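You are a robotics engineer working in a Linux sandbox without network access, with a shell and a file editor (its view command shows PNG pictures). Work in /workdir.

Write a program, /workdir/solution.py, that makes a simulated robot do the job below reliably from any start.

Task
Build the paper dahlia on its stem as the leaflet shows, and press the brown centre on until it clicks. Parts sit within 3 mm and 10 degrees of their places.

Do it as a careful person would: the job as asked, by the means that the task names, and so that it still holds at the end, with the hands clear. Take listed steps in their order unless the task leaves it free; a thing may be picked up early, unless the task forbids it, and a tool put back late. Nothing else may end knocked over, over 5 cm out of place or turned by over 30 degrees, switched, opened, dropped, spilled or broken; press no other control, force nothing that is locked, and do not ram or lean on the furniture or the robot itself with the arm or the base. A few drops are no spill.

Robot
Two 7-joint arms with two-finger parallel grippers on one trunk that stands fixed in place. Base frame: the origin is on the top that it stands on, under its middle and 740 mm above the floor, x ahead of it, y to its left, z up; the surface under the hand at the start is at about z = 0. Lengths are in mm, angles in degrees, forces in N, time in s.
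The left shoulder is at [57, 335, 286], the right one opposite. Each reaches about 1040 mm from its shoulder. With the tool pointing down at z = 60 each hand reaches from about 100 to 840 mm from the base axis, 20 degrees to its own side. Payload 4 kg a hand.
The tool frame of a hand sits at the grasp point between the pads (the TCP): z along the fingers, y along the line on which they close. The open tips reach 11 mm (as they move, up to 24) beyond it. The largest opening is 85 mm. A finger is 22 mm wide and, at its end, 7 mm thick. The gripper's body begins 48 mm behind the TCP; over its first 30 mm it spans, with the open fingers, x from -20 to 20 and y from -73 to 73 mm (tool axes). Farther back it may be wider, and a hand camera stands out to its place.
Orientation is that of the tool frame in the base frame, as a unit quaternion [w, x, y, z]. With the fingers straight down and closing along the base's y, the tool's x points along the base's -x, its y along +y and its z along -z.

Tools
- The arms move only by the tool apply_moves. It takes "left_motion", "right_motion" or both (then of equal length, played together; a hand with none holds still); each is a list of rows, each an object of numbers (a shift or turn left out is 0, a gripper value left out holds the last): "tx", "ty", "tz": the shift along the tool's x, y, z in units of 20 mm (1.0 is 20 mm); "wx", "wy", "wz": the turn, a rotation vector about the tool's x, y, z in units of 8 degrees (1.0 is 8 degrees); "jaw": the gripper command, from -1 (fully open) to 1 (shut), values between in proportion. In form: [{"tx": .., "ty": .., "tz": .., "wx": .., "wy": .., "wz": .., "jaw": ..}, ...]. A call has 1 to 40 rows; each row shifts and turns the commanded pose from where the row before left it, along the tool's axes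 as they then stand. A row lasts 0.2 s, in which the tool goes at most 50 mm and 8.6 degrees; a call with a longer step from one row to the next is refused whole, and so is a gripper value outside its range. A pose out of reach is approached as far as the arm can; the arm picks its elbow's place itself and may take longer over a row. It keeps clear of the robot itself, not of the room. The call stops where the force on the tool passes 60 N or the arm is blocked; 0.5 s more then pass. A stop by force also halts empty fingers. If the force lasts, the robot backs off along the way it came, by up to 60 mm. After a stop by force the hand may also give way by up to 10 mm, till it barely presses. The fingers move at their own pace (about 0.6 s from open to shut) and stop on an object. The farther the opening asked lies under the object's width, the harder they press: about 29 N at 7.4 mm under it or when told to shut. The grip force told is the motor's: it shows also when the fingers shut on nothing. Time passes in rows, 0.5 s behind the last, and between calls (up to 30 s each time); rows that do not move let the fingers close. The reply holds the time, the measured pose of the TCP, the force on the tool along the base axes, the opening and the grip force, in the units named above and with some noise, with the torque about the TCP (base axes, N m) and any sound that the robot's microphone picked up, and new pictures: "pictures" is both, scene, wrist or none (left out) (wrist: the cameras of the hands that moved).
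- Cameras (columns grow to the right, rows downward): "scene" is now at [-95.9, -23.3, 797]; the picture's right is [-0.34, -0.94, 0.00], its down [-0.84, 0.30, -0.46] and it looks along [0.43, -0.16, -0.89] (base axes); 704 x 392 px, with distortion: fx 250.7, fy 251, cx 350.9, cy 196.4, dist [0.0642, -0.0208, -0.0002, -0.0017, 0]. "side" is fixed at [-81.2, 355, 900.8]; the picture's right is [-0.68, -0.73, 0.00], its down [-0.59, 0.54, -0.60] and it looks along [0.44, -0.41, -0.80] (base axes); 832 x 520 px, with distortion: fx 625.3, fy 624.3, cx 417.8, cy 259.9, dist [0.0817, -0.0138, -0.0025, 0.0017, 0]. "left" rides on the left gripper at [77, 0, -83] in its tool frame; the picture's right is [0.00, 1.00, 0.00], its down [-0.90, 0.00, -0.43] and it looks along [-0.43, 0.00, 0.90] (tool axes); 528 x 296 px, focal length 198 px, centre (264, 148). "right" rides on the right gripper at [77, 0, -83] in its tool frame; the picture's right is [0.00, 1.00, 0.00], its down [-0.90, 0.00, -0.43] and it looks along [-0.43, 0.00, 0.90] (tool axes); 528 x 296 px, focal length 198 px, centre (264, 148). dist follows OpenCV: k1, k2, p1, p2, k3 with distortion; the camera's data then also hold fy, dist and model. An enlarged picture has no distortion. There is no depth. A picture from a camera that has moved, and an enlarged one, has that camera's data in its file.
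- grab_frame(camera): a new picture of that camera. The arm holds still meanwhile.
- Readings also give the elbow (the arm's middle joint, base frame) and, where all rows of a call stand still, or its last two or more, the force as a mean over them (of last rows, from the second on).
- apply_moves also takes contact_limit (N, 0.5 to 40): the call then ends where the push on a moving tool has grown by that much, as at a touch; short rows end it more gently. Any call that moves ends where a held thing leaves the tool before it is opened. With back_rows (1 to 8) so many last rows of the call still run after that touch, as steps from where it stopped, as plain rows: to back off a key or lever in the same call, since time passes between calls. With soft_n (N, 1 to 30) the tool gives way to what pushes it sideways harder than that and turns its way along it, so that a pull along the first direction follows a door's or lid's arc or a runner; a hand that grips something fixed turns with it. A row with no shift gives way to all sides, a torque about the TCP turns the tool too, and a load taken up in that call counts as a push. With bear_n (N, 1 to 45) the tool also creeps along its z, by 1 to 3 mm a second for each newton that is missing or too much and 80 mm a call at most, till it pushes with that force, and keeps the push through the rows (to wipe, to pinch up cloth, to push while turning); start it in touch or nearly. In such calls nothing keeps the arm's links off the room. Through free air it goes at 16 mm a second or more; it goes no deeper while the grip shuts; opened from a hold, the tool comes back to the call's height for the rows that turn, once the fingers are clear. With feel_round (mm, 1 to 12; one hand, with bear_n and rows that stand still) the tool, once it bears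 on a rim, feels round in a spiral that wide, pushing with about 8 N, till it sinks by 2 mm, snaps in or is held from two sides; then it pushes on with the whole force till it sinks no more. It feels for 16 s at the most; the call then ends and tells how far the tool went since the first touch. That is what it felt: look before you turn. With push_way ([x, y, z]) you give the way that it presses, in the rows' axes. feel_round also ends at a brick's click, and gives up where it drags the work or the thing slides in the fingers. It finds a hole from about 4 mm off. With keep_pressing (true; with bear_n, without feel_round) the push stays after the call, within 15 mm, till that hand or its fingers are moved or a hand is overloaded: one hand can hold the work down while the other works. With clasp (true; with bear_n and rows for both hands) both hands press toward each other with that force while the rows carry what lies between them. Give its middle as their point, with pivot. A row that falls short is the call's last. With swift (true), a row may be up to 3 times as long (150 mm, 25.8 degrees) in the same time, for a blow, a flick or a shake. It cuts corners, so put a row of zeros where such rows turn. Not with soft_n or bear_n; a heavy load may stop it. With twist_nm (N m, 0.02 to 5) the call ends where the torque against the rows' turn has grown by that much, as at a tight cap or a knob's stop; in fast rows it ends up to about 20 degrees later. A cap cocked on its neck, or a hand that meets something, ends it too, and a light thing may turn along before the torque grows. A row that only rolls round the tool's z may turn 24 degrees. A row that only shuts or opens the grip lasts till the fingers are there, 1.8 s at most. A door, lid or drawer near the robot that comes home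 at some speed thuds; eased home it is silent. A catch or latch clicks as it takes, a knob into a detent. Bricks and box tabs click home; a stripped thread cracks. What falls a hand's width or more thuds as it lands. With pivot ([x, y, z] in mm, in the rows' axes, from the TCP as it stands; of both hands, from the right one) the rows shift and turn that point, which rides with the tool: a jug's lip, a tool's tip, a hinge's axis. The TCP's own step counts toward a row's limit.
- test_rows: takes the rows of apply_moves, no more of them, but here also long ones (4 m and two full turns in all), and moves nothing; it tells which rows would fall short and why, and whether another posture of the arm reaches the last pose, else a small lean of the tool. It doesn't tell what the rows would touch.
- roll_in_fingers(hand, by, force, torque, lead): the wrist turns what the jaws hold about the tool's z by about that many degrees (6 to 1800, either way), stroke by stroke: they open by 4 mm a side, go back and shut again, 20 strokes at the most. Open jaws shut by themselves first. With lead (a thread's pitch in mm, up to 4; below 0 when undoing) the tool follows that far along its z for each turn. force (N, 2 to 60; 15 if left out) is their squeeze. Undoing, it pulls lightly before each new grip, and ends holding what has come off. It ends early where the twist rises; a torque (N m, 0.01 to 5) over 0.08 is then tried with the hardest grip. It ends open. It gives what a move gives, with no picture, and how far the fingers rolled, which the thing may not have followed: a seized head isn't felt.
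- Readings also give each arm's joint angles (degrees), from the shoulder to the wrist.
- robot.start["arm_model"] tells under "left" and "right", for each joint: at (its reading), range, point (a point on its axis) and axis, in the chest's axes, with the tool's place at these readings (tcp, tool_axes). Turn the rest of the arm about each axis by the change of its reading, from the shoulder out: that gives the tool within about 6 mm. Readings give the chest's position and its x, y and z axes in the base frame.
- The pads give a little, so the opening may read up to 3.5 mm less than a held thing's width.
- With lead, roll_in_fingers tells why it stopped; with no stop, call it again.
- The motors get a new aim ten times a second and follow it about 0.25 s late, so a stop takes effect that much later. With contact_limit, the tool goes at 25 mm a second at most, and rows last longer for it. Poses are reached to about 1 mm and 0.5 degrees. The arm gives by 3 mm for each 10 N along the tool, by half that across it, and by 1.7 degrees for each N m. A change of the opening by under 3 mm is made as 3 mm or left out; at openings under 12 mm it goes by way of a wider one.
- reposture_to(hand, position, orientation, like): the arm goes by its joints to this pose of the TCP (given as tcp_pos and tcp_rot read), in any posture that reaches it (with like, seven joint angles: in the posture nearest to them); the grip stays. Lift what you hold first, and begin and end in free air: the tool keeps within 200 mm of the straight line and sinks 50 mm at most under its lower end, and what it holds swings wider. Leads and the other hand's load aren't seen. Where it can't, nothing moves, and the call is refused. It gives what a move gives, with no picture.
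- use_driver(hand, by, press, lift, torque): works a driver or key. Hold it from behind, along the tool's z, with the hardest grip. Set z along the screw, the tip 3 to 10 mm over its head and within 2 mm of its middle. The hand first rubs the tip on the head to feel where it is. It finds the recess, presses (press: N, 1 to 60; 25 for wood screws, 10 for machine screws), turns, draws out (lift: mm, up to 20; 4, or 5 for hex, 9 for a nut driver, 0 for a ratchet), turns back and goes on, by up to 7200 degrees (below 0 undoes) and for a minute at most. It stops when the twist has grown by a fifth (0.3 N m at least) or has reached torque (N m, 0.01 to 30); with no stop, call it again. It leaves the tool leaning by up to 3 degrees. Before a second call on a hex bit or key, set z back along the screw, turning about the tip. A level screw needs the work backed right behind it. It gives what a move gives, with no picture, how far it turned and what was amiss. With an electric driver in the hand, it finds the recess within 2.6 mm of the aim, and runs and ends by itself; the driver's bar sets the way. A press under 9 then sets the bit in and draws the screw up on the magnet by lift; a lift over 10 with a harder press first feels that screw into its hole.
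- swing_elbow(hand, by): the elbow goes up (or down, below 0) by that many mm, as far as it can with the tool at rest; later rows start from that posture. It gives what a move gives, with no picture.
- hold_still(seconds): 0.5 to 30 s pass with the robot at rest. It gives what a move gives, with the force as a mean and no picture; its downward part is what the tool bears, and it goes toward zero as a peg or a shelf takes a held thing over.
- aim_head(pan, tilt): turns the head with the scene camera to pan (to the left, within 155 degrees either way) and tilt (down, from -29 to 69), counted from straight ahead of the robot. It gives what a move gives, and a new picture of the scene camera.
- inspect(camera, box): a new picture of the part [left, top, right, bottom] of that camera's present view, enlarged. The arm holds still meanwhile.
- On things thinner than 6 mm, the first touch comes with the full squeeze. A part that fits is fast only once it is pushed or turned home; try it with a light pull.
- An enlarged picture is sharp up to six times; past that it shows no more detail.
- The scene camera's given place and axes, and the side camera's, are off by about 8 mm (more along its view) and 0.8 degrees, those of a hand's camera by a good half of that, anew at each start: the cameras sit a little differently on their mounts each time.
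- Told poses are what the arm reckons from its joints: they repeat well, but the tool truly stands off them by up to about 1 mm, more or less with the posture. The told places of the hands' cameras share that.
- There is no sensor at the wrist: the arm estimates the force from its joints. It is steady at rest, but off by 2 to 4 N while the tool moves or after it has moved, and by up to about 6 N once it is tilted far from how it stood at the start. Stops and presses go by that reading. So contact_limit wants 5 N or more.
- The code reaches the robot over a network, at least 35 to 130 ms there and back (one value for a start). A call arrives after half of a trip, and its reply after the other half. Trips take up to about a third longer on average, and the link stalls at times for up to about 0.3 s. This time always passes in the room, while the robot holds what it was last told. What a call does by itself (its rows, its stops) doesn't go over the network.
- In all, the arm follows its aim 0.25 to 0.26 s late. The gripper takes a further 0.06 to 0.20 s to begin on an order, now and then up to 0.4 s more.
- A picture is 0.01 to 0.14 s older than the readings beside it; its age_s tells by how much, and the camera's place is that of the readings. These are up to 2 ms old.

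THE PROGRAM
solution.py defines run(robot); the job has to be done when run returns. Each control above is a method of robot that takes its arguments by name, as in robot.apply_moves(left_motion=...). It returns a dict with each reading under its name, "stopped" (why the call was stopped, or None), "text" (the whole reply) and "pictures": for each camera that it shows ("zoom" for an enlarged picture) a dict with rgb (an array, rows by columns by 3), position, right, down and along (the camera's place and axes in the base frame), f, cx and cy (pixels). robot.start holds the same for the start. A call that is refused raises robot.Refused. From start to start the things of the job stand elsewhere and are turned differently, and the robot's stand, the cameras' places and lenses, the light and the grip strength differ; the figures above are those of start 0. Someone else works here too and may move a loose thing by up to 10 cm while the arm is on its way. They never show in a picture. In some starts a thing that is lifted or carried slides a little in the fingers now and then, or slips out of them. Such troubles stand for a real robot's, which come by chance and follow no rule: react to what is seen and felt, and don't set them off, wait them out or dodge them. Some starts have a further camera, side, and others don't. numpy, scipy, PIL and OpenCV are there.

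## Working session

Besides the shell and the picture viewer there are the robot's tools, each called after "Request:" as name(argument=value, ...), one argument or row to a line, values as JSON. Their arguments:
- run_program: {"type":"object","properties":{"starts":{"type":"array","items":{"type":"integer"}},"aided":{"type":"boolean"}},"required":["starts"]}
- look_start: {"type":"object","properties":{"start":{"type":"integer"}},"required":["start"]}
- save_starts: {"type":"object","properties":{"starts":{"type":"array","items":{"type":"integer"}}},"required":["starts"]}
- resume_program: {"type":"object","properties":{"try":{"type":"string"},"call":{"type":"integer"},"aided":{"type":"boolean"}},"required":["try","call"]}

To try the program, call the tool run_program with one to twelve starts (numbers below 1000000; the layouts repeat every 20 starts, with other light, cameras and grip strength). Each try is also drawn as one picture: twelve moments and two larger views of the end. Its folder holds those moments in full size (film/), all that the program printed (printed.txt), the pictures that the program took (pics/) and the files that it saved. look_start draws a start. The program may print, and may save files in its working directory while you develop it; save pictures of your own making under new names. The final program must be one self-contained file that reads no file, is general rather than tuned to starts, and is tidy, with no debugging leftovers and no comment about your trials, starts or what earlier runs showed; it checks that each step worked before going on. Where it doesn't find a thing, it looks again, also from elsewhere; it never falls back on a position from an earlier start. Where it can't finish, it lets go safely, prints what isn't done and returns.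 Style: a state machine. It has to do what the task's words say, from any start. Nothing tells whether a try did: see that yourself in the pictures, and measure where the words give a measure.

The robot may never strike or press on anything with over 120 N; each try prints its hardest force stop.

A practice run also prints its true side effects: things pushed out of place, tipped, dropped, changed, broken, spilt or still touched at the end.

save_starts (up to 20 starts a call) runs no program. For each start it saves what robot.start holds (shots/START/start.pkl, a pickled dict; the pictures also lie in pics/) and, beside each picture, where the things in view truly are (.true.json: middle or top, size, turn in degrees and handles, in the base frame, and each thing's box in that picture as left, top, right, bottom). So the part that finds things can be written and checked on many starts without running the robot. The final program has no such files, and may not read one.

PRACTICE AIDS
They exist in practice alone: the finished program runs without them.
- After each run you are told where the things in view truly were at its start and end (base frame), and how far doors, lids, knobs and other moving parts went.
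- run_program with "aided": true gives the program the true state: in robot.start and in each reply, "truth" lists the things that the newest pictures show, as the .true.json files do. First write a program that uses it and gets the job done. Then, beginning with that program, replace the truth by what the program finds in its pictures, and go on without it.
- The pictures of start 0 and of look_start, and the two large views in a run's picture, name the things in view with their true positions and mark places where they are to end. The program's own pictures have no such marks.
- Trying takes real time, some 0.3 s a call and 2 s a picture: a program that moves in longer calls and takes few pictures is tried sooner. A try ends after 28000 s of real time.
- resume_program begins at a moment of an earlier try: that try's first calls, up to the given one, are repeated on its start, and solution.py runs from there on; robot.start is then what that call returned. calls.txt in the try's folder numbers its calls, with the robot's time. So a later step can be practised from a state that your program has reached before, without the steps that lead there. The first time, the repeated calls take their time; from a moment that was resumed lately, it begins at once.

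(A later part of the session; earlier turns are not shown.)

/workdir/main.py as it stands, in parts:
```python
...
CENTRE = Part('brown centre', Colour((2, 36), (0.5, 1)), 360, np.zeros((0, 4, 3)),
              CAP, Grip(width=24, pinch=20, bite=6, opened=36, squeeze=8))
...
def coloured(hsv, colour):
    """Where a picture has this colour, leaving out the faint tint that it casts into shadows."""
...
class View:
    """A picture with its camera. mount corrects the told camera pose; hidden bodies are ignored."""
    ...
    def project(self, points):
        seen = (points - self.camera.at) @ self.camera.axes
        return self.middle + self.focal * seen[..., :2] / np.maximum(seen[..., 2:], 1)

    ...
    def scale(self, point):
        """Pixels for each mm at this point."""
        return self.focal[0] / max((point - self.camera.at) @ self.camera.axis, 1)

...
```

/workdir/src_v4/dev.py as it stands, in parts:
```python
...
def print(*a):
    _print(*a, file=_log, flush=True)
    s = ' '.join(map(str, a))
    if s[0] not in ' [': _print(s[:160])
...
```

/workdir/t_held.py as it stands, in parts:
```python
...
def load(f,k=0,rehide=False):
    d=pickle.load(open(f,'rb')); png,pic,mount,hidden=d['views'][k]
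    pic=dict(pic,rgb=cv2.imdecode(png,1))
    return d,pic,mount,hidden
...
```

Request:
run_program(
  starts=[109,103,104,105,108,111,113,115,116,117,119,120],
  aided=true,
)

```text
start 109: the program ran to its end; ended at 658 s after 539 calls; force stops 0; side effects: none; picture: runs/021_start109/film.png
truly, at the start (base frame, mm): calyx middle [252.0, -164.0, 14.0], turned -13.0 degrees; largest petal ring middle [412.0, 144.0, 16.0], turned 92.0 degrees; large petal ring middle [422.0, -237.0, 20.0], turned -90.0 degrees; medium petal ring middle [251.0, 282.0, 24.0], turned 167.0 degrees; small petal ring middle [241.0, 144.0, 25.0], turned 95.0 degrees; stamen ring middle [196.0, -306.0, 15.0], turned 158.0 degrees; flower centre middle [477.0, 298.0, 23.0], turned -164.0 degrees; dahlia leaflet middle [630.0, -24.0, 133.0], turned -91.0 degrees; dahlia stem stand middle [315.0, -25.0, 86.0], turned -90.0 degrees; dahlia project board middle [360.0, -25.0, 5.0], turned -90.0 degrees
truly, at the end (base frame, mm): calyx middle [315.0, -25.0, 99.0], turned -30.0 degrees; largest petal ring middle [318.0, -24.0, 110.0], turned 13.0 degrees; large petal ring middle [317.0, -24.0, 125.0], turned 13.0 degrees; medium petal ring middle [315.0, -25.0, 139.0], turned -149.0 degrees; small petal ring middle [315.0, -24.0, 150.0], turned 149.0 degrees; stamen ring middle [315.0, -25.0, 156.0], turned 126.0 degrees; flower centre middle [315.0, -25.0, 168.0], turned 94.0 degrees
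The dahlia is built and its centre has clicked on.

start 103: the program ran to its end; ended at 632 s after 507 calls; force stops 0; side effects: none; picture: runs/021_start103/film.png
truly, at the start (base frame, mm): calyx middle [199.0, -260.0, 11.0], turned -53.0 degrees; largest petal ring middle [415.0, 102.0, 16.0], turned -90.0 degrees; large petal ring middle [404.0, -276.0, 20.0], turned 10.0 degrees; medium petal ring middle [214.0, 255.0, 24.0], turned 51.0 degrees; small petal ring middle [270.0, 75.0, 25.0], turned -90.0 degrees; stamen ring middle [230.0, -429.0, 21.0], turned -70.0 degrees; flower centre middle [501.0, 234.0, 23.0], turned 116.0 degrees; dahlia leaflet middle [638.0, -61.0, 133.0], turned -91.0 degrees; dahlia project board middle [360.0, -75.0, 5.0], turned -90.0 degrees; dahlia stem stand middle [315.0, -75.0, 86.0], turned -90.0 degrees
truly, at the end (base frame, mm): calyx middle [314.0, -75.0, 99.0], turned 150.0 degrees; largest petal ring middle [312.0, -77.0, 110.0], turned -142.0 degrees; large petal ring middle [313.0, -73.0, 125.0], turned 115.0 degrees; medium petal ring middle [315.0, -75.0, 139.0], turned 90.0 degrees; small petal ring middle [315.0, -75.0, 150.0], turned -30.0 degrees; stamen ring middle [315.0, -75.0, 156.0], turned 90.0 degrees; flower centre middle [315.0, -75.0, 168.0], turned 26.0 degrees
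The dahlia is built and its centre has clicked on.

start 104: the program ran to its end; ended at 686 s after 553 calls; force stops 0; side effects: none; picture: runs/021_start104/film.png
truly, at the start (base frame, mm): calyx middle [245.0, -298.0, 14.0], turned -18.0 degrees; largest petal ring middle [415.0, 52.0, 16.0], turned -90.0 degrees; large petal ring middle [430.0, -285.0, 20.0], turned 95.0 degrees; medium petal ring middle [250.0, 230.0, 24.0], turned 61.0 degrees; small petal ring middle [226.0, 3.0, 25.0], turned -174.0 degrees; stamen ring middle [196.0, -458.0, 15.0], turned 94.0 degrees; flower centre middle [506.0, 223.0, 23.0], turned 166.0 degrees; dahlia stem stand middle [315.0, -125.0, 86.0], turned -90.0 degrees; dahlia project board middle [360.0, -125.0, 5.0], turned -90.0 degrees; dahlia leaflet middle [648.0, -136.0, 133.0], turned -90.0 degrees
truly, at the end (base frame, mm): calyx middle [315.0, -125.0, 99.0], turned -31.0 degrees; largest petal ring middle [312.0, -125.0, 110.0], turned 167.0 degrees; large petal ring middle [313.0, -125.0, 125.0], turned 165.0 degrees; medium petal ring middle [315.0, -125.0, 139.0], turned 90.0 degrees; small petal ring middle [315.0, -125.0, 150.0], turned -152.0 degrees; stamen ring middle [315.0, -126.0, 156.0], turned 163.0 degrees; flower centre middle [315.0, -125.0, 168.0], turned 66.0 degrees
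The dahlia is built and its centre has clicked on.

start 105: the program ran to its end; ended at 685 s after 544 calls; force stops 0; side effects: none; picture: runs/021_start105/film.png
truly, at the start (base frame, mm): calyx middle [243.0, -180.0, 14.0], turned 58.0 degrees; largest petal ring middle [446.0, 140.0, 16.0], turned 179.0 degrees; large petal ring middle [448.0, -240.0, 20.0], turned -84.0 degrees; medium petal ring middle [241.0, 368.0, 18.0], turned 66.0 degrees; small petal ring middle [288.0, 218.0, 25.0], turned 59.0 degrees; stamen ring middle [262.0, -366.0, 21.0], turned 95.0 degrees; flower centre middle [452.0, 252.0, 23.0], turned 6.0 degrees; dahlia leaflet middle [643.0, 28.0, 133.0], turned -91.0 degrees; dahlia stem stand middle [315.0, -25.0, 86.0], turned -90.0 degrees; dahlia project board middle [360.0, -25.0, 5.0], turned -90.0 degrees
truly, at the end (base frame, mm): calyx middle [314.0, -25.0, 99.0], turned 29.0 degrees; largest petal ring middle [314.0, -23.0, 110.0], turned 116.0 degrees; large petal ring middle [317.0, -24.0, 125.0], turned 13.0 degrees; medium petal ring middle [315.0, -25.0, 139.0], turned -90.0 degrees; small petal ring middle [314.0, -25.0, 150.0], turned -31.0 degrees; stamen ring middle [314.0, -25.0, 156.0], turned -162.0 degrees; flower centre middle [315.0, -25.0, 168.0], turned -83.0 degrees
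stamen ring, grasp: it has moved
The dahlia is built and its centre has clicked on.

start 108: the program ran to its end; ended at 646 s after 520 calls; force stops 0; side effects: none; picture: runs/021_start108/film.png
truly, at the start (base frame, mm): calyx middle [208.0, -204.0, 14.0], turned -80.0 degrees; largest petal ring middle [415.0, 152.0, 16.0], turned -90.0 degrees; large petal ring middle [444.0, -192.0, 20.0], turned 5.0 degrees; medium petal ring middle [311.0, 362.0, 19.0], turned -175.0 degrees; small petal ring middle [270.0, 125.0, 25.0], turned -90.0 degrees; stamen ring middle [291.0, -344.0, 21.0], turned -91.0 degrees; flower centre middle [383.0, 273.0, 23.0], turned 75.0 degrees; dahlia stem stand middle [315.0, -25.0, 86.0], turned -90.0 degrees; dahlia project board middle [360.0, -25.0, 5.0], turned -90.0 degrees; dahlia leaflet middle [640.0, -23.0, 133.0], turned -92.0 degrees
truly, at the end (base frame, mm): calyx middle [315.0, -25.0, 99.0], turned -149.0 degrees; largest petal ring middle [313.0, -27.0, 110.0], turned -141.0 degrees; large petal ring middle [317.0, -27.0, 125.0], turned -40.0 degrees; medium petal ring middle [315.0, -25.0, 139.0], turned 90.0 degrees; small petal ring middle [315.0, -25.0, 150.0], turned -30.0 degrees; stamen ring middle [315.0, -25.0, 156.0], turned 18.0 degrees; flower centre middle [315.0, -25.0, 168.0], turned -27.0 degrees
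large petal ring, grasp: it has moved
The dahlia is built and its centre has clicked on.

start 111: the program ran to its end; ended at 666 s after 511 calls; force stops 0; side effects: none; picture: runs/021_start111/film.png
truly, at the start (base frame, mm): calyx middle [246.0, -233.0, 14.0], turned -11.0 degrees; largest petal ring middle [427.0, 112.0, 16.0], turned -173.0 degrees; large petal ring middle [452.0, -247.0, 20.0], turned 180.0 degrees; medium petal ring middle [235.0, 305.0, 21.0], turned 179.0 degrees; small petal ring middle [203.0, 88.0, 23.0], turned -163.0 degrees; stamen ring middle [229.0, -368.0, 21.0], turned -89.0 degrees; flower centre middle [373.0, 248.0, 23.0], turned 175.0 degrees; dahlia leaflet middle [638.0, -64.0, 133.0], turned -92.0 degrees; dahlia project board middle [360.0, -75.0, 5.0], turned -90.0 degrees; dahlia stem stand middle [315.0, -75.0, 86.0], turned -90.0 degrees
truly, at the end (base frame, mm): calyx middle [315.0, -75.0, 99.0], turned -29.0 degrees; largest petal ring middle [314.0, -73.0, 110.0], turned 117.0 degrees; large petal ring middle [316.0, -78.0, 125.0], turned -87.0 degrees; medium petal ring middle [316.0, -75.0, 139.0], turned 93.0 degrees; small petal ring middle [316.0, -75.0, 150.0], turned -89.0 degrees; stamen ring middle [315.0, -76.0, 156.0], turned -125.0 degrees; flower centre middle [315.0, -75.0, 168.0], turned 82.0 degrees
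The dahlia is built and its centre has clicked on.

start 113: the program ran to its end; ended at 680 s after 558 calls; force stops 0; side effects: none; picture: runs/021_start113/film.png
truly, at the start (base frame, mm): calyx middle [259.0, -186.0, 14.0], turned 149.0 degrees; largest petal ring middle [415.0, 152.0, 16.0], turned -90.0 degrees; large petal ring middle [422.0, -237.0, 20.0], turned -90.0 degrees; medium petal ring middle [202.0, 289.0, 22.0], turned 59.0 degrees; small petal ring middle [280.0, 124.0, 25.0], turned -90.0 degrees; stamen ring middle [224.0, -304.0, 21.0], turned 71.0 degrees; flower centre middle [508.0, 283.0, 23.0], turned 116.0 degrees; dahlia leaflet middle [631.0, -37.0, 133.0], turned -88.0 degrees; dahlia stem stand middle [315.0, -25.0, 86.0], turned -90.0 degrees; dahlia project board middle [360.0, -25.0, 5.0], turned -90.0 degrees
truly, at the end (base frame, mm): calyx middle [316.0, -25.0, 99.0], turned 150.0 degrees; largest petal ring middle [313.0, -27.0, 110.0], turned -141.0 degrees; large petal ring middle [318.0, -24.0, 125.0], turned 14.0 degrees; medium petal ring middle [315.0, -25.0, 139.0], turned 91.0 degrees; small petal ring middle [315.0, -25.0, 150.0], turned -30.0 degrees; stamen ring middle [315.0, -25.0, 156.0], turned 54.0 degrees; flower centre middle [315.0, -25.0, 168.0], turned 23.0 degrees
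medium petal ring, grasp: the fingers have not closed on it
The dahlia is built and its centre has clicked on.

start 115: the program ran to its end; ended at 673 s after 536 calls; force stops 0; side effects: none; picture: runs/021_start115/film.png
truly, at the start (base frame, mm): calyx middle [208.0, -195.0, 14.0], turned 84.0 degrees; largest petal ring middle [415.0, 152.0, 16.0], turned -90.0 degrees; large petal ring middle [436.0, -244.0, 20.0], turned -172.0 degrees; medium petal ring middle [224.0, 261.0, 24.0], turned 104.0 degrees; small petal ring middle [270.0, 125.0, 25.0], turned -90.0 degrees; stamen ring middle [238.0, -383.0, 21.0], turned -33.0 degrees; flower centre middle [372.0, 332.0, 23.0], turned -26.0 degrees; dahlia stem stand middle [315.0, -25.0, 86.0], turned -90.0 degrees; dahlia project board middle [360.0, -25.0, 5.0], turned -90.0 degrees; dahlia leaflet middle [638.0, -47.0, 133.0], turned -90.0 degrees
truly, at the end (base frame, mm): calyx middle [314.0, -25.0, 99.0], turned 31.0 degrees; largest petal ring middle [312.0, -27.0, 110.0], turned -142.0 degrees; large petal ring middle [315.0, -27.0, 125.0], turned -90.0 degrees; medium petal ring middle [314.0, -25.0, 139.0], turned 150.0 degrees; small petal ring middle [314.0, -25.0, 150.0], turned -30.0 degrees; stamen ring middle [314.0, -25.0, 156.0], turned -90.0 degrees; flower centre middle [315.0, -25.0, 168.0], turned -129.0 degrees
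stamen ring, align: the right arm was stopped: stopped in row 10 (right hand): the held thing left the tool; the commanded pose is now the measured one
The dahlia is built and its centre has clicked on.

start 116: the program ran to its end; ended at 620 s after 491 calls; force stops 0; side effects: none; picture: runs/021_start116/film.png
truly, at the start (base frame, mm): calyx middle [225.0, 15.0, 14.0], turned -5.0 degrees; largest petal ring middle [415.0, 52.0, 16.0], turned -90.0 degrees; large petal ring middle [422.0, -337.0, 20.0], turned -90.0 degrees; medium petal ring middle [294.0, 262.0, 19.0], turned 176.0 degrees; small petal ring middle [425.0, 233.0, 25.0], turned -95.0 degrees; stamen ring middle [282.0, -478.0, 21.0], turned 75.0 degrees; flower centre middle [264.0, 107.0, 23.0], turned 156.0 degrees; dahlia stem stand middle [315.0, -125.0, 86.0], turned -90.0 degrees; dahlia leaflet middle [628.0, -109.0, 133.0], turned -92.0 degrees; dahlia project board middle [360.0, -125.0, 5.0], turned -90.0 degrees
truly, at the end (base frame, mm): calyx middle [314.0, -125.0, 99.0], turned -30.0 degrees; largest petal ring middle [312.0, -127.0, 110.0], turned -142.0 degrees; large petal ring middle [317.0, -124.0, 125.0], turned 13.0 degrees; medium petal ring middle [314.0, -125.0, 139.0], turned 29.0 degrees; small petal ring middle [314.0, -125.0, 150.0], turned 153.0 degrees; stamen ring middle [315.0, -124.0, 156.0], turned -164.0 degrees; flower centre middle [315.0, -125.0, 168.0], turned 90.0 degrees
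The dahlia is built and its centre has clicked on.

start 117: the program ran to its end; ended at 698 s after 560 calls; force stops 0; side effects: none; picture: runs/021_start117/film.png
truly, at the start (base frame, mm): calyx middle [205.0, -184.0, 13.0], turned -17.0 degrees; largest petal ring middle [415.0, 152.0, 16.0], turned -90.0 degrees; large petal ring middle [422.0, -237.0, 20.0], turned -90.0 degrees; medium petal ring middle [259.0, 338.0, 24.0], turned -61.0 degrees; small petal ring middle [226.0, 161.0, 25.0], turned -142.0 degrees; stamen ring middle [202.0, -318.0, 18.0], turned -105.0 degrees; flower centre middle [457.0, 299.0, 23.0], turned -78.0 degrees; dahlia leaflet middle [629.0, 11.0, 133.0], turned -90.0 degrees; dahlia stem stand middle [315.0, -25.0, 86.0], turned -90.0 degrees; dahlia project board middle [360.0, -25.0, 5.0], turned -90.0 degrees
truly, at the end (base frame, mm): calyx middle [315.0, -26.0, 99.0], turned -30.0 degrees; largest petal ring middle [313.0, -27.0, 110.0], turned -141.0 degrees; large petal ring middle [317.0, -24.0, 125.0], turned 14.0 degrees; medium petal ring middle [315.0, -25.0, 139.0], turned 152.0 degrees; small petal ring middle [314.0, -25.0, 150.0], turned -90.0 degrees; stamen ring middle [315.0, -25.0, 156.0], turned -162.0 degrees; flower centre middle [315.0, -25.0, 168.0], turned 176.0 degrees
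large petal ring, grasp: it has moved
The dahlia is built and its centre has clicked on.

start 119: the program ran to its end; ended at 705 s after 563 calls; force stops 0; side effects: none; picture: runs/021_start119/film.png
truly, at the start (base frame, mm): calyx middle [375.0, -364.0, 14.0], turned 155.0 degrees; largest petal ring middle [415.0, 152.0, 16.0], turned -90.0 degrees; large petal ring middle [447.0, -208.0, 20.0], turned -179.0 degrees; medium petal ring middle [204.0, 247.0, 22.0], turned 87.0 degrees; small petal ring middle [270.0, 125.0, 25.0], turned -90.0 degrees; stamen ring middle [195.0, -333.0, 15.0], turned 74.0 degrees; flower centre middle [496.0, 300.0, 23.0], turned 89.0 degrees; dahlia leaflet middle [632.0, -14.0, 133.0], turned -91.0 degrees; dahlia stem stand middle [315.0, -25.0, 86.0], turned -90.0 degrees; dahlia project board middle [360.0, -25.0, 5.0], turned -90.0 degrees
truly, at the end (base frame, mm): calyx middle [315.0, -25.0, 99.0], turned -90.0 degrees; largest petal ring middle [313.0, -27.0, 110.0], turned -141.0 degrees; large petal ring middle [315.0, -27.0, 125.0], turned -91.0 degrees; medium petal ring middle [315.0, -25.0, 139.0], turned -91.0 degrees; small petal ring middle [315.0, -25.0, 150.0], turned -31.0 degrees; stamen ring middle [315.0, -24.0, 156.0], turned 17.0 degrees; flower centre middle [315.0, -25.0, 168.0], turned -4.0 degrees
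calyx, grasp: the fingers have not closed on it
The dahlia is built and its centre has clicked on.

start 120: the program ran to its end; ended at 680 s after 544 calls; force stops 0; side effects: none; picture: runs/021_start120/film.png
truly, at the start (base frame, mm): calyx middle [235.0, -197.0, 14.0], turned 175.0 degrees; largest petal ring middle [415.0, 152.0, 16.0], turned -90.0 degrees; large petal ring middle [422.0, -237.0, 20.0], turned -90.0 degrees; medium petal ring middle [234.0, 262.0, 24.0], turned -35.0 degrees; small petal ring middle [501.0, 302.0, 25.0], turned 64.0 degrees; stamen ring middle [152.0, -311.0, 12.0], turned 20.0 degrees; flower centre middle [244.0, 120.0, 23.0], turned -56.0 degrees; dahlia leaflet middle [640.0, -28.0, 133.0], turned -88.0 degrees; dahlia stem stand middle [315.0, -25.0, 86.0], turned -90.0 degrees; dahlia project board middle [360.0, -25.0, 5.0], turned -90.0 degrees
truly, at the end (base frame, mm): calyx middle [315.0, -25.0, 99.0], turned 150.0 degrees; largest petal ring middle [312.0, -26.0, 110.0], turned -142.0 degrees; large petal ring middle [317.0, -24.0, 125.0], turned 14.0 degrees; medium petal ring middle [315.0, -24.0, 139.0], turned -30.0 degrees; small petal ring middle [315.0, -25.0, 150.0], turned 91.0 degrees; stamen ring middle [315.0, -24.0, 156.0], turned -125.0 degrees; flower centre middle [315.0, -25.0, 168.0], turned -22.0 degrees
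small petal ring, align: the left arm was stopped: stopped in row 9 (left hand): the held thing left the tool; the commanded pose is now the measured one
The dahlia is built and its centre has clicked on.
```

```bash
cd /workdir && for s in 113 119; do grep -B7 -A9 "have not closed" runs/021_start$s/log.txt | cut -c1-200; echo; done; for s in 115 120; do grep -B2 -A7 "left the tool heard=thud" runs/021_start$s/log.txt | cut -c1-200; echo; done; ls pics | head -30
```

```text
   choose left at[203.2 301.9 230. ] lean[0. 0.] yaw 137.3 wind 150 slack 42  0.0s
   d023 0.97 at[208.1 289.7   6.9] lean[  0.1 -20. ] yaw -123.2   TRUE c[202.0, 289.0, 22.0] yaw 58.0 tilt 21 z[-18.0, 62.0]
[grasp] medium petal ring #234 t=277.6 left
   choose right at[197.3 290.4  34.3] lean[  8.6 -11.3] yaw 136.8 wind 305 slack 137 skew 12 0.1s
   d024 0.99 at[206.  289.    8.1] lean[ -0.2 -20.5] yaw -123.2   TRUE c[202.0, 289.0, 22.0] yaw 58.0 tilt 21 z[-18.0, 62.0]
   feel [  7.8   5.3 -35.8] left 0.8 [193.1 287.9  43.8]
   feel [ 1.6  1.1 -7.7] left 3.1 [193.8 289.5  38.4]
medium petal ring, grasp: the fingers have not closed on it
[recover] medium petal ring #259 t=314.3 right
[find] medium petal ring #260 t=315.9 right
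[examine] medium petal ring #265 t=324.0 right
   choose left at[206.8 308.2 230. ] lean[0. 0.] yaw 139.9 wind 150 slack 44  0.0s
   d025 0.99 at[209.3 293.4   7.9] lean[ -0.1 -20.8] yaw -119.0   TRUE c[203.0, 293.0, 22.0] yaw 63.0 tilt 21 z[-18.0, 62.0]
[grasp] medium petal ring #272 t=331.3 left
     test_rows: right hand would fall short: row 9 (row 9: the arm would meet the other arm; short by 32.0 mm and 0.0 degrees; another posture of the arm reaches the last pose)
     test_rows: right hand would fall short: row 6, 7, 8, 9, 10, 11, 12 (row 6: the arm would meet the other arm; short by 16.0 mm and 2.0 degrees; no clear posture reaches the last pose from here; it
     test_rows: right hand would fall short: row 7, 8, 9, 10, 11, 12 (row 7: the arm would meet the other arm; short by 57.0 mm and 0.0 degrees; another posture of the arm reaches the last pose)

   choose right at[ 375.5 -370.6  230. ] lean[0. 0.] yaw -156.4 wind 150 slack 157  0.0s
   d001 0.97 at[ 374.5 -364.1    9. ] lean[-0.2 -0.3] yaw -144.6   TRUE c[375.0, -364.0, 14.0] yaw 155.0 tilt 0 z[9.0, 19.0]
[grasp] calyx #67 t=73.8 right
   choose right at[ 374.3 -363.9   37. ] lean[-0.2 -0.3] yaw -159.6 wind 155 slack 71 skew 0 0.0s
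   d002 0.98 at[ 374.7 -363.9    9.6] lean[ 0.5 -0. ] yaw -144.8   TRUE c[375.0, -364.0, 14.0] yaw 155.0 tilt 0 z[9.0, 19.0]
   feel [  0.3   0.2 -37.1] left -0.7 [ 374.6 -363.8   44.9]
   feel [ 0.   0.1 -8. ] left 0.4 [ 374.9 -364.5   37.7]
calyx, grasp: the fingers have not closed on it
[recover] calyx #99 t=111.4 right
[find] calyx #100 t=113.1 right
[examine] calyx #105 t=118.8 right
   choose right at[ 298.6 -323.5  230. ] lean[0. 0.] yaw -147.3 wind 150 slack 98  0.0s
   d003 0.95 at[ 298.9 -320.4    7.5] lean[-0.3 -0.2] yaw -24.9   TRUE c[300.0, -320.0, 14.0] yaw 155.0 tilt 0 z[9.0, 19.0]
[grasp] calyx #113 t=127.8 right
   choose right at[ 298.3 -320.5   35.5] lean[-1.6  3.6] yaw -159.9 wind 165 slack 16 skew 4 0.0s
   d004 0.98 at[ 299.1 -320.1    9.4] lean[ 0.6 -0.1] yaw -25.1   TRUE c[300.0, -320.0, 14.0] yaw 155.0 tilt 0 z[9.0, 19.0]
   feel [ -2.3  -0.2 -37.1] left -1.0 [ 299.  -320.9   44.5]

   d051 0.87 at[ 237.1 -381.6  193.6] lean[0.  0.3] yaw 3.5 | rel at[ -3.   -0.4 -36.5] lean[-0.  11.5] yaw -179.9 w 45.5  TRUE c[238.0, -382.0, 206.0] yaw -33.0 tilt 0 z[194.0, 218.0]
[align] stamen ring #388 t=492.3 right
     #389 t=495.2 apply_moves stopped=stopped in row 10 (right hand): the held thing left the tool heard=thud [277.1, -203.2, 230.7] [0.3, -0.5, -0.2] w 42.5 []
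stamen ring, align: the right arm was stopped: stopped in row 10 (right hand): the held thing left the tool; the commanded pose is now the measured one
[recover] stamen ring #389 t=495.2 right
[find] stamen ring #391 t=498.0 right
[examine] stamen ring #394 t=502.5 right
   choose left at[ 368.4 -175.4  230. ] lean[0. 0.] yaw 151.4 wind 210 slack 75  0.0s
   d052 0.88 at[ 359.9 -172.1    8.1] lean[-0.   0.4] yaw -111.8   TRUE c[360.0, -171.0, 21.0] yaw -40.0 tilt 0 z[9.0, 33.0]
[grasp] stamen ring #401 t=513.1 left

   d036 0.84 at[500.  303.1 198.2] lean[1.1 0.7] yaw -114.9 | rel at[  1.4   0.1 -31.6] lean[-0.6 -1.3] yaw 106.4 w 19.2  TRUE c[501.0, 302.0, 215.0] yaw 65.0 tilt 0 z[199.0, 232.0]
[align] small petal ring #328 t=407.1 left
     #329 t=409.7 apply_moves stopped=stopped in row 9 (left hand): the held thing left the tool heard=thud [386.2, 100.4, 230.7] [-0.1, 1.5, -0.4] w 9.9 []
small petal ring, align: the left arm was stopped: stopped in row 9 (left hand): the held thing left the tool; the commanded pose is now the measured one
[recover] small petal ring #329 t=409.7 left
[find] small petal ring #331 t=412.4 left
[examine] small petal ring #334 t=417.0 left
   choose right at[396.6 112.4 230. ] lean[0. 0.] yaw -157.2 wind 210 slack 108  0.0s
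   d037 0.96 at[383.7 108.6   8.5] lean[ 0.4 -0.1] yaw 39.9   TRUE c[384.0, 108.0, 25.0] yaw 40.0 tilt 0 z[9.0, 41.0]
[grasp] small petal ring #341 t=427.2 right

a.png
b.png
c.png
cal_11left.png
cal_11right.png
cal_t7left.png
cal_t7right.png
leaf.png
m1.png
m2.png
shape_calyx.png
shape_large.png
shape_largest.png
shape_medium.png
shape_small.png
shape_stamen.png
sheet0.png
sheet1.png
```

```bash
cd /workdir && for d in runs/019*; do echo $d; grep -A8 "^DROP" $d/log.txt | grep -E "^DROP|TRUE" | awk '/^DROP/{printf "%s  => ", $0; n=1; next} n==1{sub(/.*TRUE/,""); print; n=0}'; echo; tail -1 $d/log.txt; done; cat mont.py
```

```text
runs/019_start80
DROP calyx at [ -70.1 -146.2  220.9] from stem  =>  c[244.0, -172.0, 14.0] yaw 171.0 tilt 0 z[9.0, 19.0]
DROP largest petal ring at [ 69.1 130.  220.5] from stem  =>  c[384.0, 100.0, 16.0] yaw -97.0 tilt 0 z[9.0, 22.0]
DROP large petal ring at [  91.5 -179.6  220.7] from stem  =>  c[407.0, -207.0, 20.0] yaw -73.0 tilt 0 z[9.0, 31.0]
DROP medium petal ring at [-30.8 115.4 220.9] from stem  =>  c[280.0, 77.0, 24.0] yaw -2.0 tilt 4 z[4.0, 45.0]

Not done: stamen ring, brown centre
runs/019_start81
DROP medium petal ring at [  0.3  87.6 221.8] from stem  =>  c[311.0, 68.0, 24.0] yaw -172.0 tilt 180 z[9.0, 39.0]

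Not done: medium petal ring, small petal ring, stamen ring, brown centre
runs/019_start82
DROP calyx at [ -60.7 -227.7  220.6] from stem  =>  c[204.0, -204.0, 14.0] yaw 94.0 tilt 0 z[9.0, 19.0]
DROP medium petal ring at [-24.3 110.8 221.3] from stem  =>  c[237.0, 120.0, 38.0] yaw 5.0 tilt 38 z[-8.0, 83.0]

Not done: medium petal ring, small petal ring, stamen ring, brown centre
runs/019_start83
DROP medium petal ring at [-32.3 111.1 221.1] from stem  =>  c[283.0, 19.0, 40.0] yaw 53.0 tilt 44 z[-24.0, 103.0]

Not done: medium petal ring, small petal ring, stamen ring, brown centre
runs/019_start85
DROP large petal ring at [ -0.1  -0.3 221. ] from stem  =>  c[317.0, -24.0, 125.0] yaw 20.0 tilt 0 z[114.0, 136.0]
DROP medium petal ring at [-52.7 263.3 220.2] from stem  =>  c[226.0, 246.0, 34.0] yaw 58.0 tilt 32 z[-11.0, 79.0]

The dahlia is built and its centre has clicked on.
runs/019_start86
DROP calyx at [-16.2 -55.5 221.5] from stem  =>  c[295.0, -76.0, 46.0] yaw 161.0 tilt 46 z[-10.0, 103.0]
DROP large petal ring at [ 70.5 -89.7 221.2] from stem  =>  c[380.0, -113.0, 24.0] yaw -26.0 tilt 13 z[-7.0, 55.0]
DROP brown centre at [ 63.8 125.7 221.6] from stem  =>  c[380.0, 100.0, 23.0] yaw -72.0 tilt 0 z[9.0, 36.0]

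The dahlia is built and its centre has clicked on.
runs/019_start87
DROP calyx at [-13.1 -53.  221.2] from stem  =>  c[302.0, -78.0, 53.0] yaw 145.0 tilt 52 z[-2.0, 108.0]
DROP large petal ring at [ 49.5 -96.6 221.8] from stem  =>  c[353.0, -123.0, 40.0] yaw -21.0 tilt 39 z[-25.0, 105.0]
DROP small petal ring at [-65.1 154.1 220.7] from stem  =>  c[250.0, 128.0, 25.0] yaw 146.0 tilt 0 z[9.0, 41.0]
DROP stamen ring at [ -7.  -27.7 221.6] from stem  =>  c[309.0, -51.0, 165.0] yaw -153.0 tilt 37 z[137.0, 193.0]

The dahlia is built and its centre has clicked on.
runs/019_start90
DROP calyx at [-46.6 -97.5 220.7] from stem  =>  c[219.0, -222.0, 14.0] yaw -43.0 tilt 0 z[9.0, 19.0]
DROP large petal ring at [ -2.4   0.5 221.3] from stem  =>  c[267.0, -124.0, 125.0] yaw 14.0 tilt 0 z[114.0, 136.0]
DROP medium petal ring at [-13.7 325.3 220.3] from stem  =>  c[252.0, 200.0, 24.0] yaw 0.0 tilt 0 z[9.0, 39.0]
DROP stamen ring at [ -10.  -231.9  220.2] from stem  =>  c[256.0, -356.0, 21.0] yaw 131.0 tilt 0 z[9.0, 33.0]
DROP brown centre at [ 13.2  55.7 222.1] from stem  =>  c[282.0, -67.0, 141.0] yaw -89.0 tilt 3 z[127.0, 155.0]

Not done: brown centre
import sys,cv2,numpy as np
# mont.py out cols scale flip files...
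out,cols,sc,flip=sys.argv[1],int(sys.argv[2]),float(sys.argv[3]),int(sys.argv[4])
ims=[]
for f in sys.argv[5:]:
    im=cv2.imread(f)
    if flip==1: im=im[::-1,::-1].copy()
    if flip==2: im=im[:,max(0,im.shape[1]//2-im.shape[0]//2):im.shape[1]//2+im.shape[0]//2].copy()
    im=cv2.resize(im,None,fx=sc,fy=sc,interpolation=cv2.INTER_CUBIC if sc>1 else cv2.INTER_AREA)
    cv2.putText(im,f.split('/')[-1][:-4],(3,14),0,0.5,(0,255,255),1); ims.append(im)
H=max(i.shape[0] for i in ims);W=max(i.shape[1] for i in ims)
ims=[cv2.copyMakeBorder(i,0,H-i.shape[0],0,W-i.shape[1],0) for i in ims]
while len(ims)%cols: ims.append(np.zeros_like(ims[0]))
cv2.imwrite(out,np.vstack([np.hstack(ims[i:i+cols]) for i in range(0,len(ims),cols)]))
```

```bash
cd /workdir && for s in 81 82 83 90; do ls runs/019_start$s/*.jpg | tail -3 | tr '\n' ' '; echo; done; f1=$(ls runs/019_start81/*examine_medium.jpg | tail -1); f2=$(ls runs/019_start82/*examine_medium.jpg | tail -1); f3=$(ls runs/019_start83/*examine_medium.jpg | tail -1); grep -A14 "DROP brown" runs/019_start90/log.txt | cut -c1-170; f4=$(ls runs/019_start90/*examine_brown.jpg | tail -1); python3 mont.py pics/m1.png 4 0.8 2 $f1 $f2 $f3 $f4 2>&1; python3 mont.py pics/m1.png 4 0.7 0 $f1 $f2 $f3 $f4
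```

```text
runs/019_start81/d041_examine_medium.jpg runs/019_start81/d042_examine_medium.jpg runs/019_start81/d043_examine_medium.jpg 
runs/019_start82/d045_examine_medium.jpg runs/019_start82/d046_examine_medium.jpg runs/019_start82/d047_examine_medium.jpg 
runs/019_start83/d071_examine_medium.jpg runs/019_start83/d072_examine_medium.jpg runs/019_start83/d073_examine_medium.jpg 
runs/019_start90/d089_examine_brown.jpg runs/019_start90/d090_examine_brown.jpg runs/019_start90/d091_examine_brown.jpg 
DROP brown centre at [ 13.2  55.7 222.1] from stem
brown centre, align: the left arm was stopped: dropped
[recover] brown centre #593 t=769.9 left
[find] brown centre #595 t=772.6 left
[examine] brown centre #598 t=777.9 left
   choose right at[ 265.1 -125.2  284. ] lean[0. 0.] yaw -104.8 wind 150 slack 174  0.0s
   d076 0.45 at[253.6 -86.6 161.4] lean[66.8 47.2] yaw 75.9   TRUE c[282.0, -67.0, 141.0] yaw -89.0 tilt 3 z[127.0, 155.0]
[examine] brown centre #605 t=786.4 right
brown centre, examine: it is nowhere in sight
[recover] brown centre #632 t=830.0 right
[find] brown centre #632 t=830.0 right
[examine] brown centre #635 t=835.0 right
   choose right at[ 265.1 -125.2  284. ] lean[0. 0.] yaw -144.8 wind 190 slack 174  0.0s
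   d077 0.31 at[ 264.7 -130.    95.1] lean[-18.2  -2.4] yaw -3.3   TRUE c[282.0, -67.0, 141.0] yaw -89.0 tilt 3 z[127.0, 155.0]
[examine] brown centre #642 t=843.2 right
```

View /workdir/pics/m1.png

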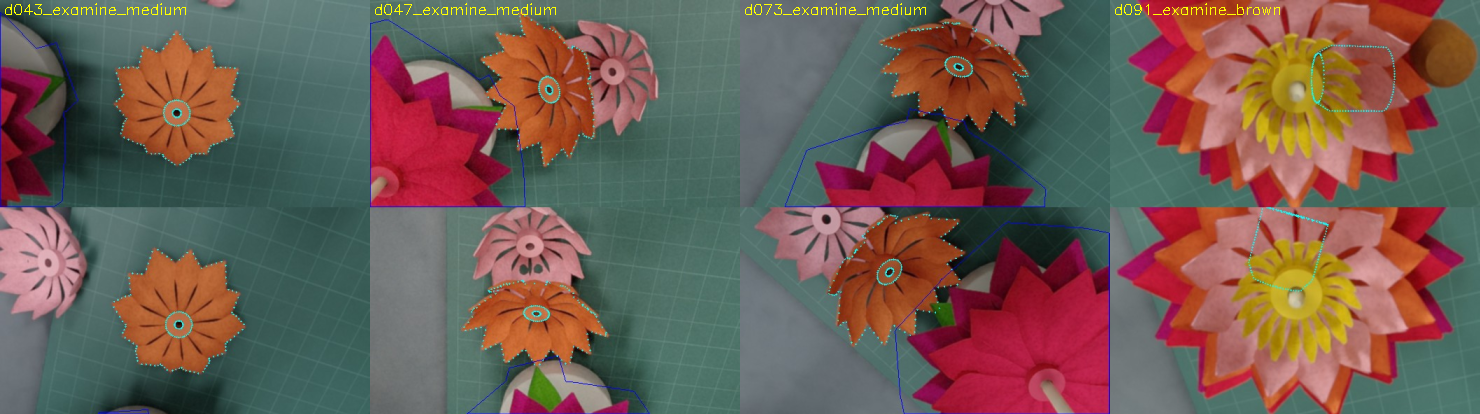

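```bash
cd /workdir && python3 - <<'E'
import pickle,glob,cv2,numpy as np
import main as M
for f in sorted(glob.glob('runs/019_start90/d0[78]*examine_brown.pkl'))[:4]+sorted(glob.glob('runs/021_start1*/*verify_brown.pkl'))[::4]:
    d=pickle.load(open(f,'rb'))
    for png,pic,mount,hid in d['views']:
        pic=dict(pic,rgb=cv2.imdecode(png,-1)); v=M.View(pic,mount,hid)
        c=np.array(d['truth']['centre']); px=v.project(c+[0,0,8])
        m=M.coloured(v.hsv,M.CENTRE.colour); val=v.hsv[...,2]
        yy,xx=np.mgrid[:296,:528]; near=np.hypot(xx-px[0],yy-px[1])<8*v.scale(c)
        if near.sum()<20: continue
        far=m&(np.hypot(xx-px[0],yy-px[1])>20*v.scale(c))
        print(f[5:],'cap H',np.percentile(v.hsv[near][:,0],[5,50,95]).round(),'V',np.percentile(val[near],[5,50,95]).round(2),'| other H',np.percentile(v.hsv[far][:,0],[5,50,95]).round(),'V',np.percentile(val[far],[5,25,50,90]).round(2),'all P75 %.2f'%np.percentile(val,75))
E
```

```text
Traceback (most recent call last):
  File "<stdin>", line 12, in <module>
IndexError: index -1 is out of bounds for axis 0 with size 0
```

```bash
cd /workdir && python3 - <<'E'
import pickle,glob,cv2,numpy as np
import main as M
for f in sorted(glob.glob('runs/019_start90/d0[789]*examine_brown.pkl'))[:12]+sorted(glob.glob('runs/021_start1*/*verify_brown.pkl'))[::2]:
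    d=pickle.load(open(f,'rb'))
    for png,pic,mount,hid in d['views']:
        pic=dict(pic,rgb=cv2.imdecode(png,-1)); v=M.View(pic,mount,hid)
        c=np.array(d['truth']['centre']); px=v.project(c+[0,0,8])
        m=M.coloured(v.hsv,M.CENTRE.colour); val=v.hsv[...,2]
        yy,xx=np.mgrid[:296,:528]; near=np.hypot(xx-px[0],yy-px[1])<8*v.scale(c)
        far=m&(np.hypot(xx-px[0],yy-px[1])>20*v.scale(c))
        if near.sum()<20 or far.sum()<20: continue
        print(f[9:22],'cap H',np.percentile(v.hsv[near][:,0],[5,50,95]).round(),'V',np.percentile(val[near],[5,50,95]).round(2),'| other H',np.percentile(v.hsv[far][:,0],[5,50,95]).round(),'V',np.percentile(val[far],[5,25,50,90]).round(2),'all P75 %.2f'%np.percentile(val,75))
E
```

```text
start90/d076_ cap H [23. 25. 27.] V [0.34 0.38 0.42] | other H [ 3.  9. 29.] V [0.45 0.52 0.61 0.79] all P75 0.72
start90/d078_ cap H [18. 25. 28.] V [0.19 0.31 0.38] | other H [ 3. 10. 29.] V [0.4  0.48 0.53 0.64] all P75 0.58
start90/d079_ cap H [22. 24. 25.] V [0.29 0.33 0.37] | other H [ 3.  7. 28.] V [0.39 0.46 0.51 0.66] all P75 0.61
start90/d079_ cap H [10. 21. 23.] V [0.13 0.25 0.29] | other H [ 3.  8. 29.] V [0.37 0.44 0.49 0.64] all P75 0.57
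start90/d080_ cap H [15. 26. 28.] V [0.2  0.33 0.38] | other H [ 3. 12. 30.] V [0.41 0.47 0.55 0.68] all P75 0.60
start90/d081_ cap H [24. 26. 28.] V [0.35 0.39 0.43] | other H [ 3. 10. 29.] V [0.45 0.51 0.59 0.76] all P75 0.70
start90/d083_ cap H [18. 25. 27.] V [0.22 0.36 0.43] | other H [ 3. 10. 29.] V [0.46 0.56 0.62 0.79] all P75 0.71
start90/d084_ cap H [22. 24. 26.] V [0.28 0.32 0.35] | other H [ 3.  9. 27.] V [0.41 0.49 0.54 0.67] all P75 0.64
start90/d084_ cap H [12. 20. 22.] V [0.16 0.28 0.33] | other H [ 3. 11. 28.] V [0.46 0.56 0.63 0.81] all P75 0.72
start90/d085_ cap H [15. 25. 28.] V [0.21 0.36 0.41] | other H [ 3. 12. 30.] V [0.44 0.52 0.61 0.75] all P75 0.66
start90/d086_ cap H [24. 26. 28.] V [0.33 0.37 0.41] | other H [ 3.  9. 29.] V [0.43 0.47 0.55 0.72] all P75 0.66
start103/d070 cap H [20. 23. 26.] V [0.28 0.34 0.4 ] | other H [ 6.  9. 17.] V [0.49 0.54 0.59 0.68] all P75 0.61
start104/d072 cap H [18. 20. 22.] V [0.3  0.35 0.39] | other H [ 4.  6. 22.] V [0.51 0.59 0.67 0.76] all P75 0.69
start105/d076 cap H [23. 26. 27.] V [0.31 0.39 0.42] | other H [ 3.  9. 18.] V [0.48 0.53 0.57 0.74] all P75 0.68
start108/d073 cap H [23. 25. 27.] V [0.28 0.31 0.35] | other H [ 3.  9. 17.] V [0.43 0.46 0.52 0.66] all P75 0.59
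start109/d072 cap H [18. 19. 21.] V [0.22 0.26 0.29] | other H [ 3.  6. 15.] V [0.45 0.49 0.54 0.63] all P75 0.56
start111/d076 cap H [22. 26. 28.] V [0.29 0.36 0.41] | other H [ 3.  7. 16.] V [0.53 0.56 0.59 0.66] all P75 0.62
start113/d075 cap H [25. 27. 28.] V [0.44 0.49 0.53] | other H [ 3.  7. 17.] V [0.64 0.69 0.75 0.9 ] all P75 0.82
start115/d073 cap H [20. 21. 23.] V [0.23 0.25 0.29] | other H [ 3.  6. 18.] V [0.31 0.38 0.46 0.56] all P75 0.50
start116/d074 cap H [22. 24. 25.] V [0.29 0.34 0.37] | other H [ 3.  7. 17.] V [0.42 0.52 0.58 0.71] all P75 0.65
start117/d076 cap H [19. 22. 23.] V [0.27 0.33 0.36] | other H [ 3.  7. 16.] V [0.47 0.51 0.55 0.68] all P75 0.59
start119/d074 cap H [18. 20. 21.] V [0.22 0.26 0.29] | other H [ 3.  7. 14.] V [0.45 0.48 0.5  0.55] all P75 0.50
start120/d080 cap H [14. 17. 19.] V [0.12 0.14 0.16] | other H [ 2.  6. 27.] V [0.22 0.26 0.31 0.43] all P75 0.36
```

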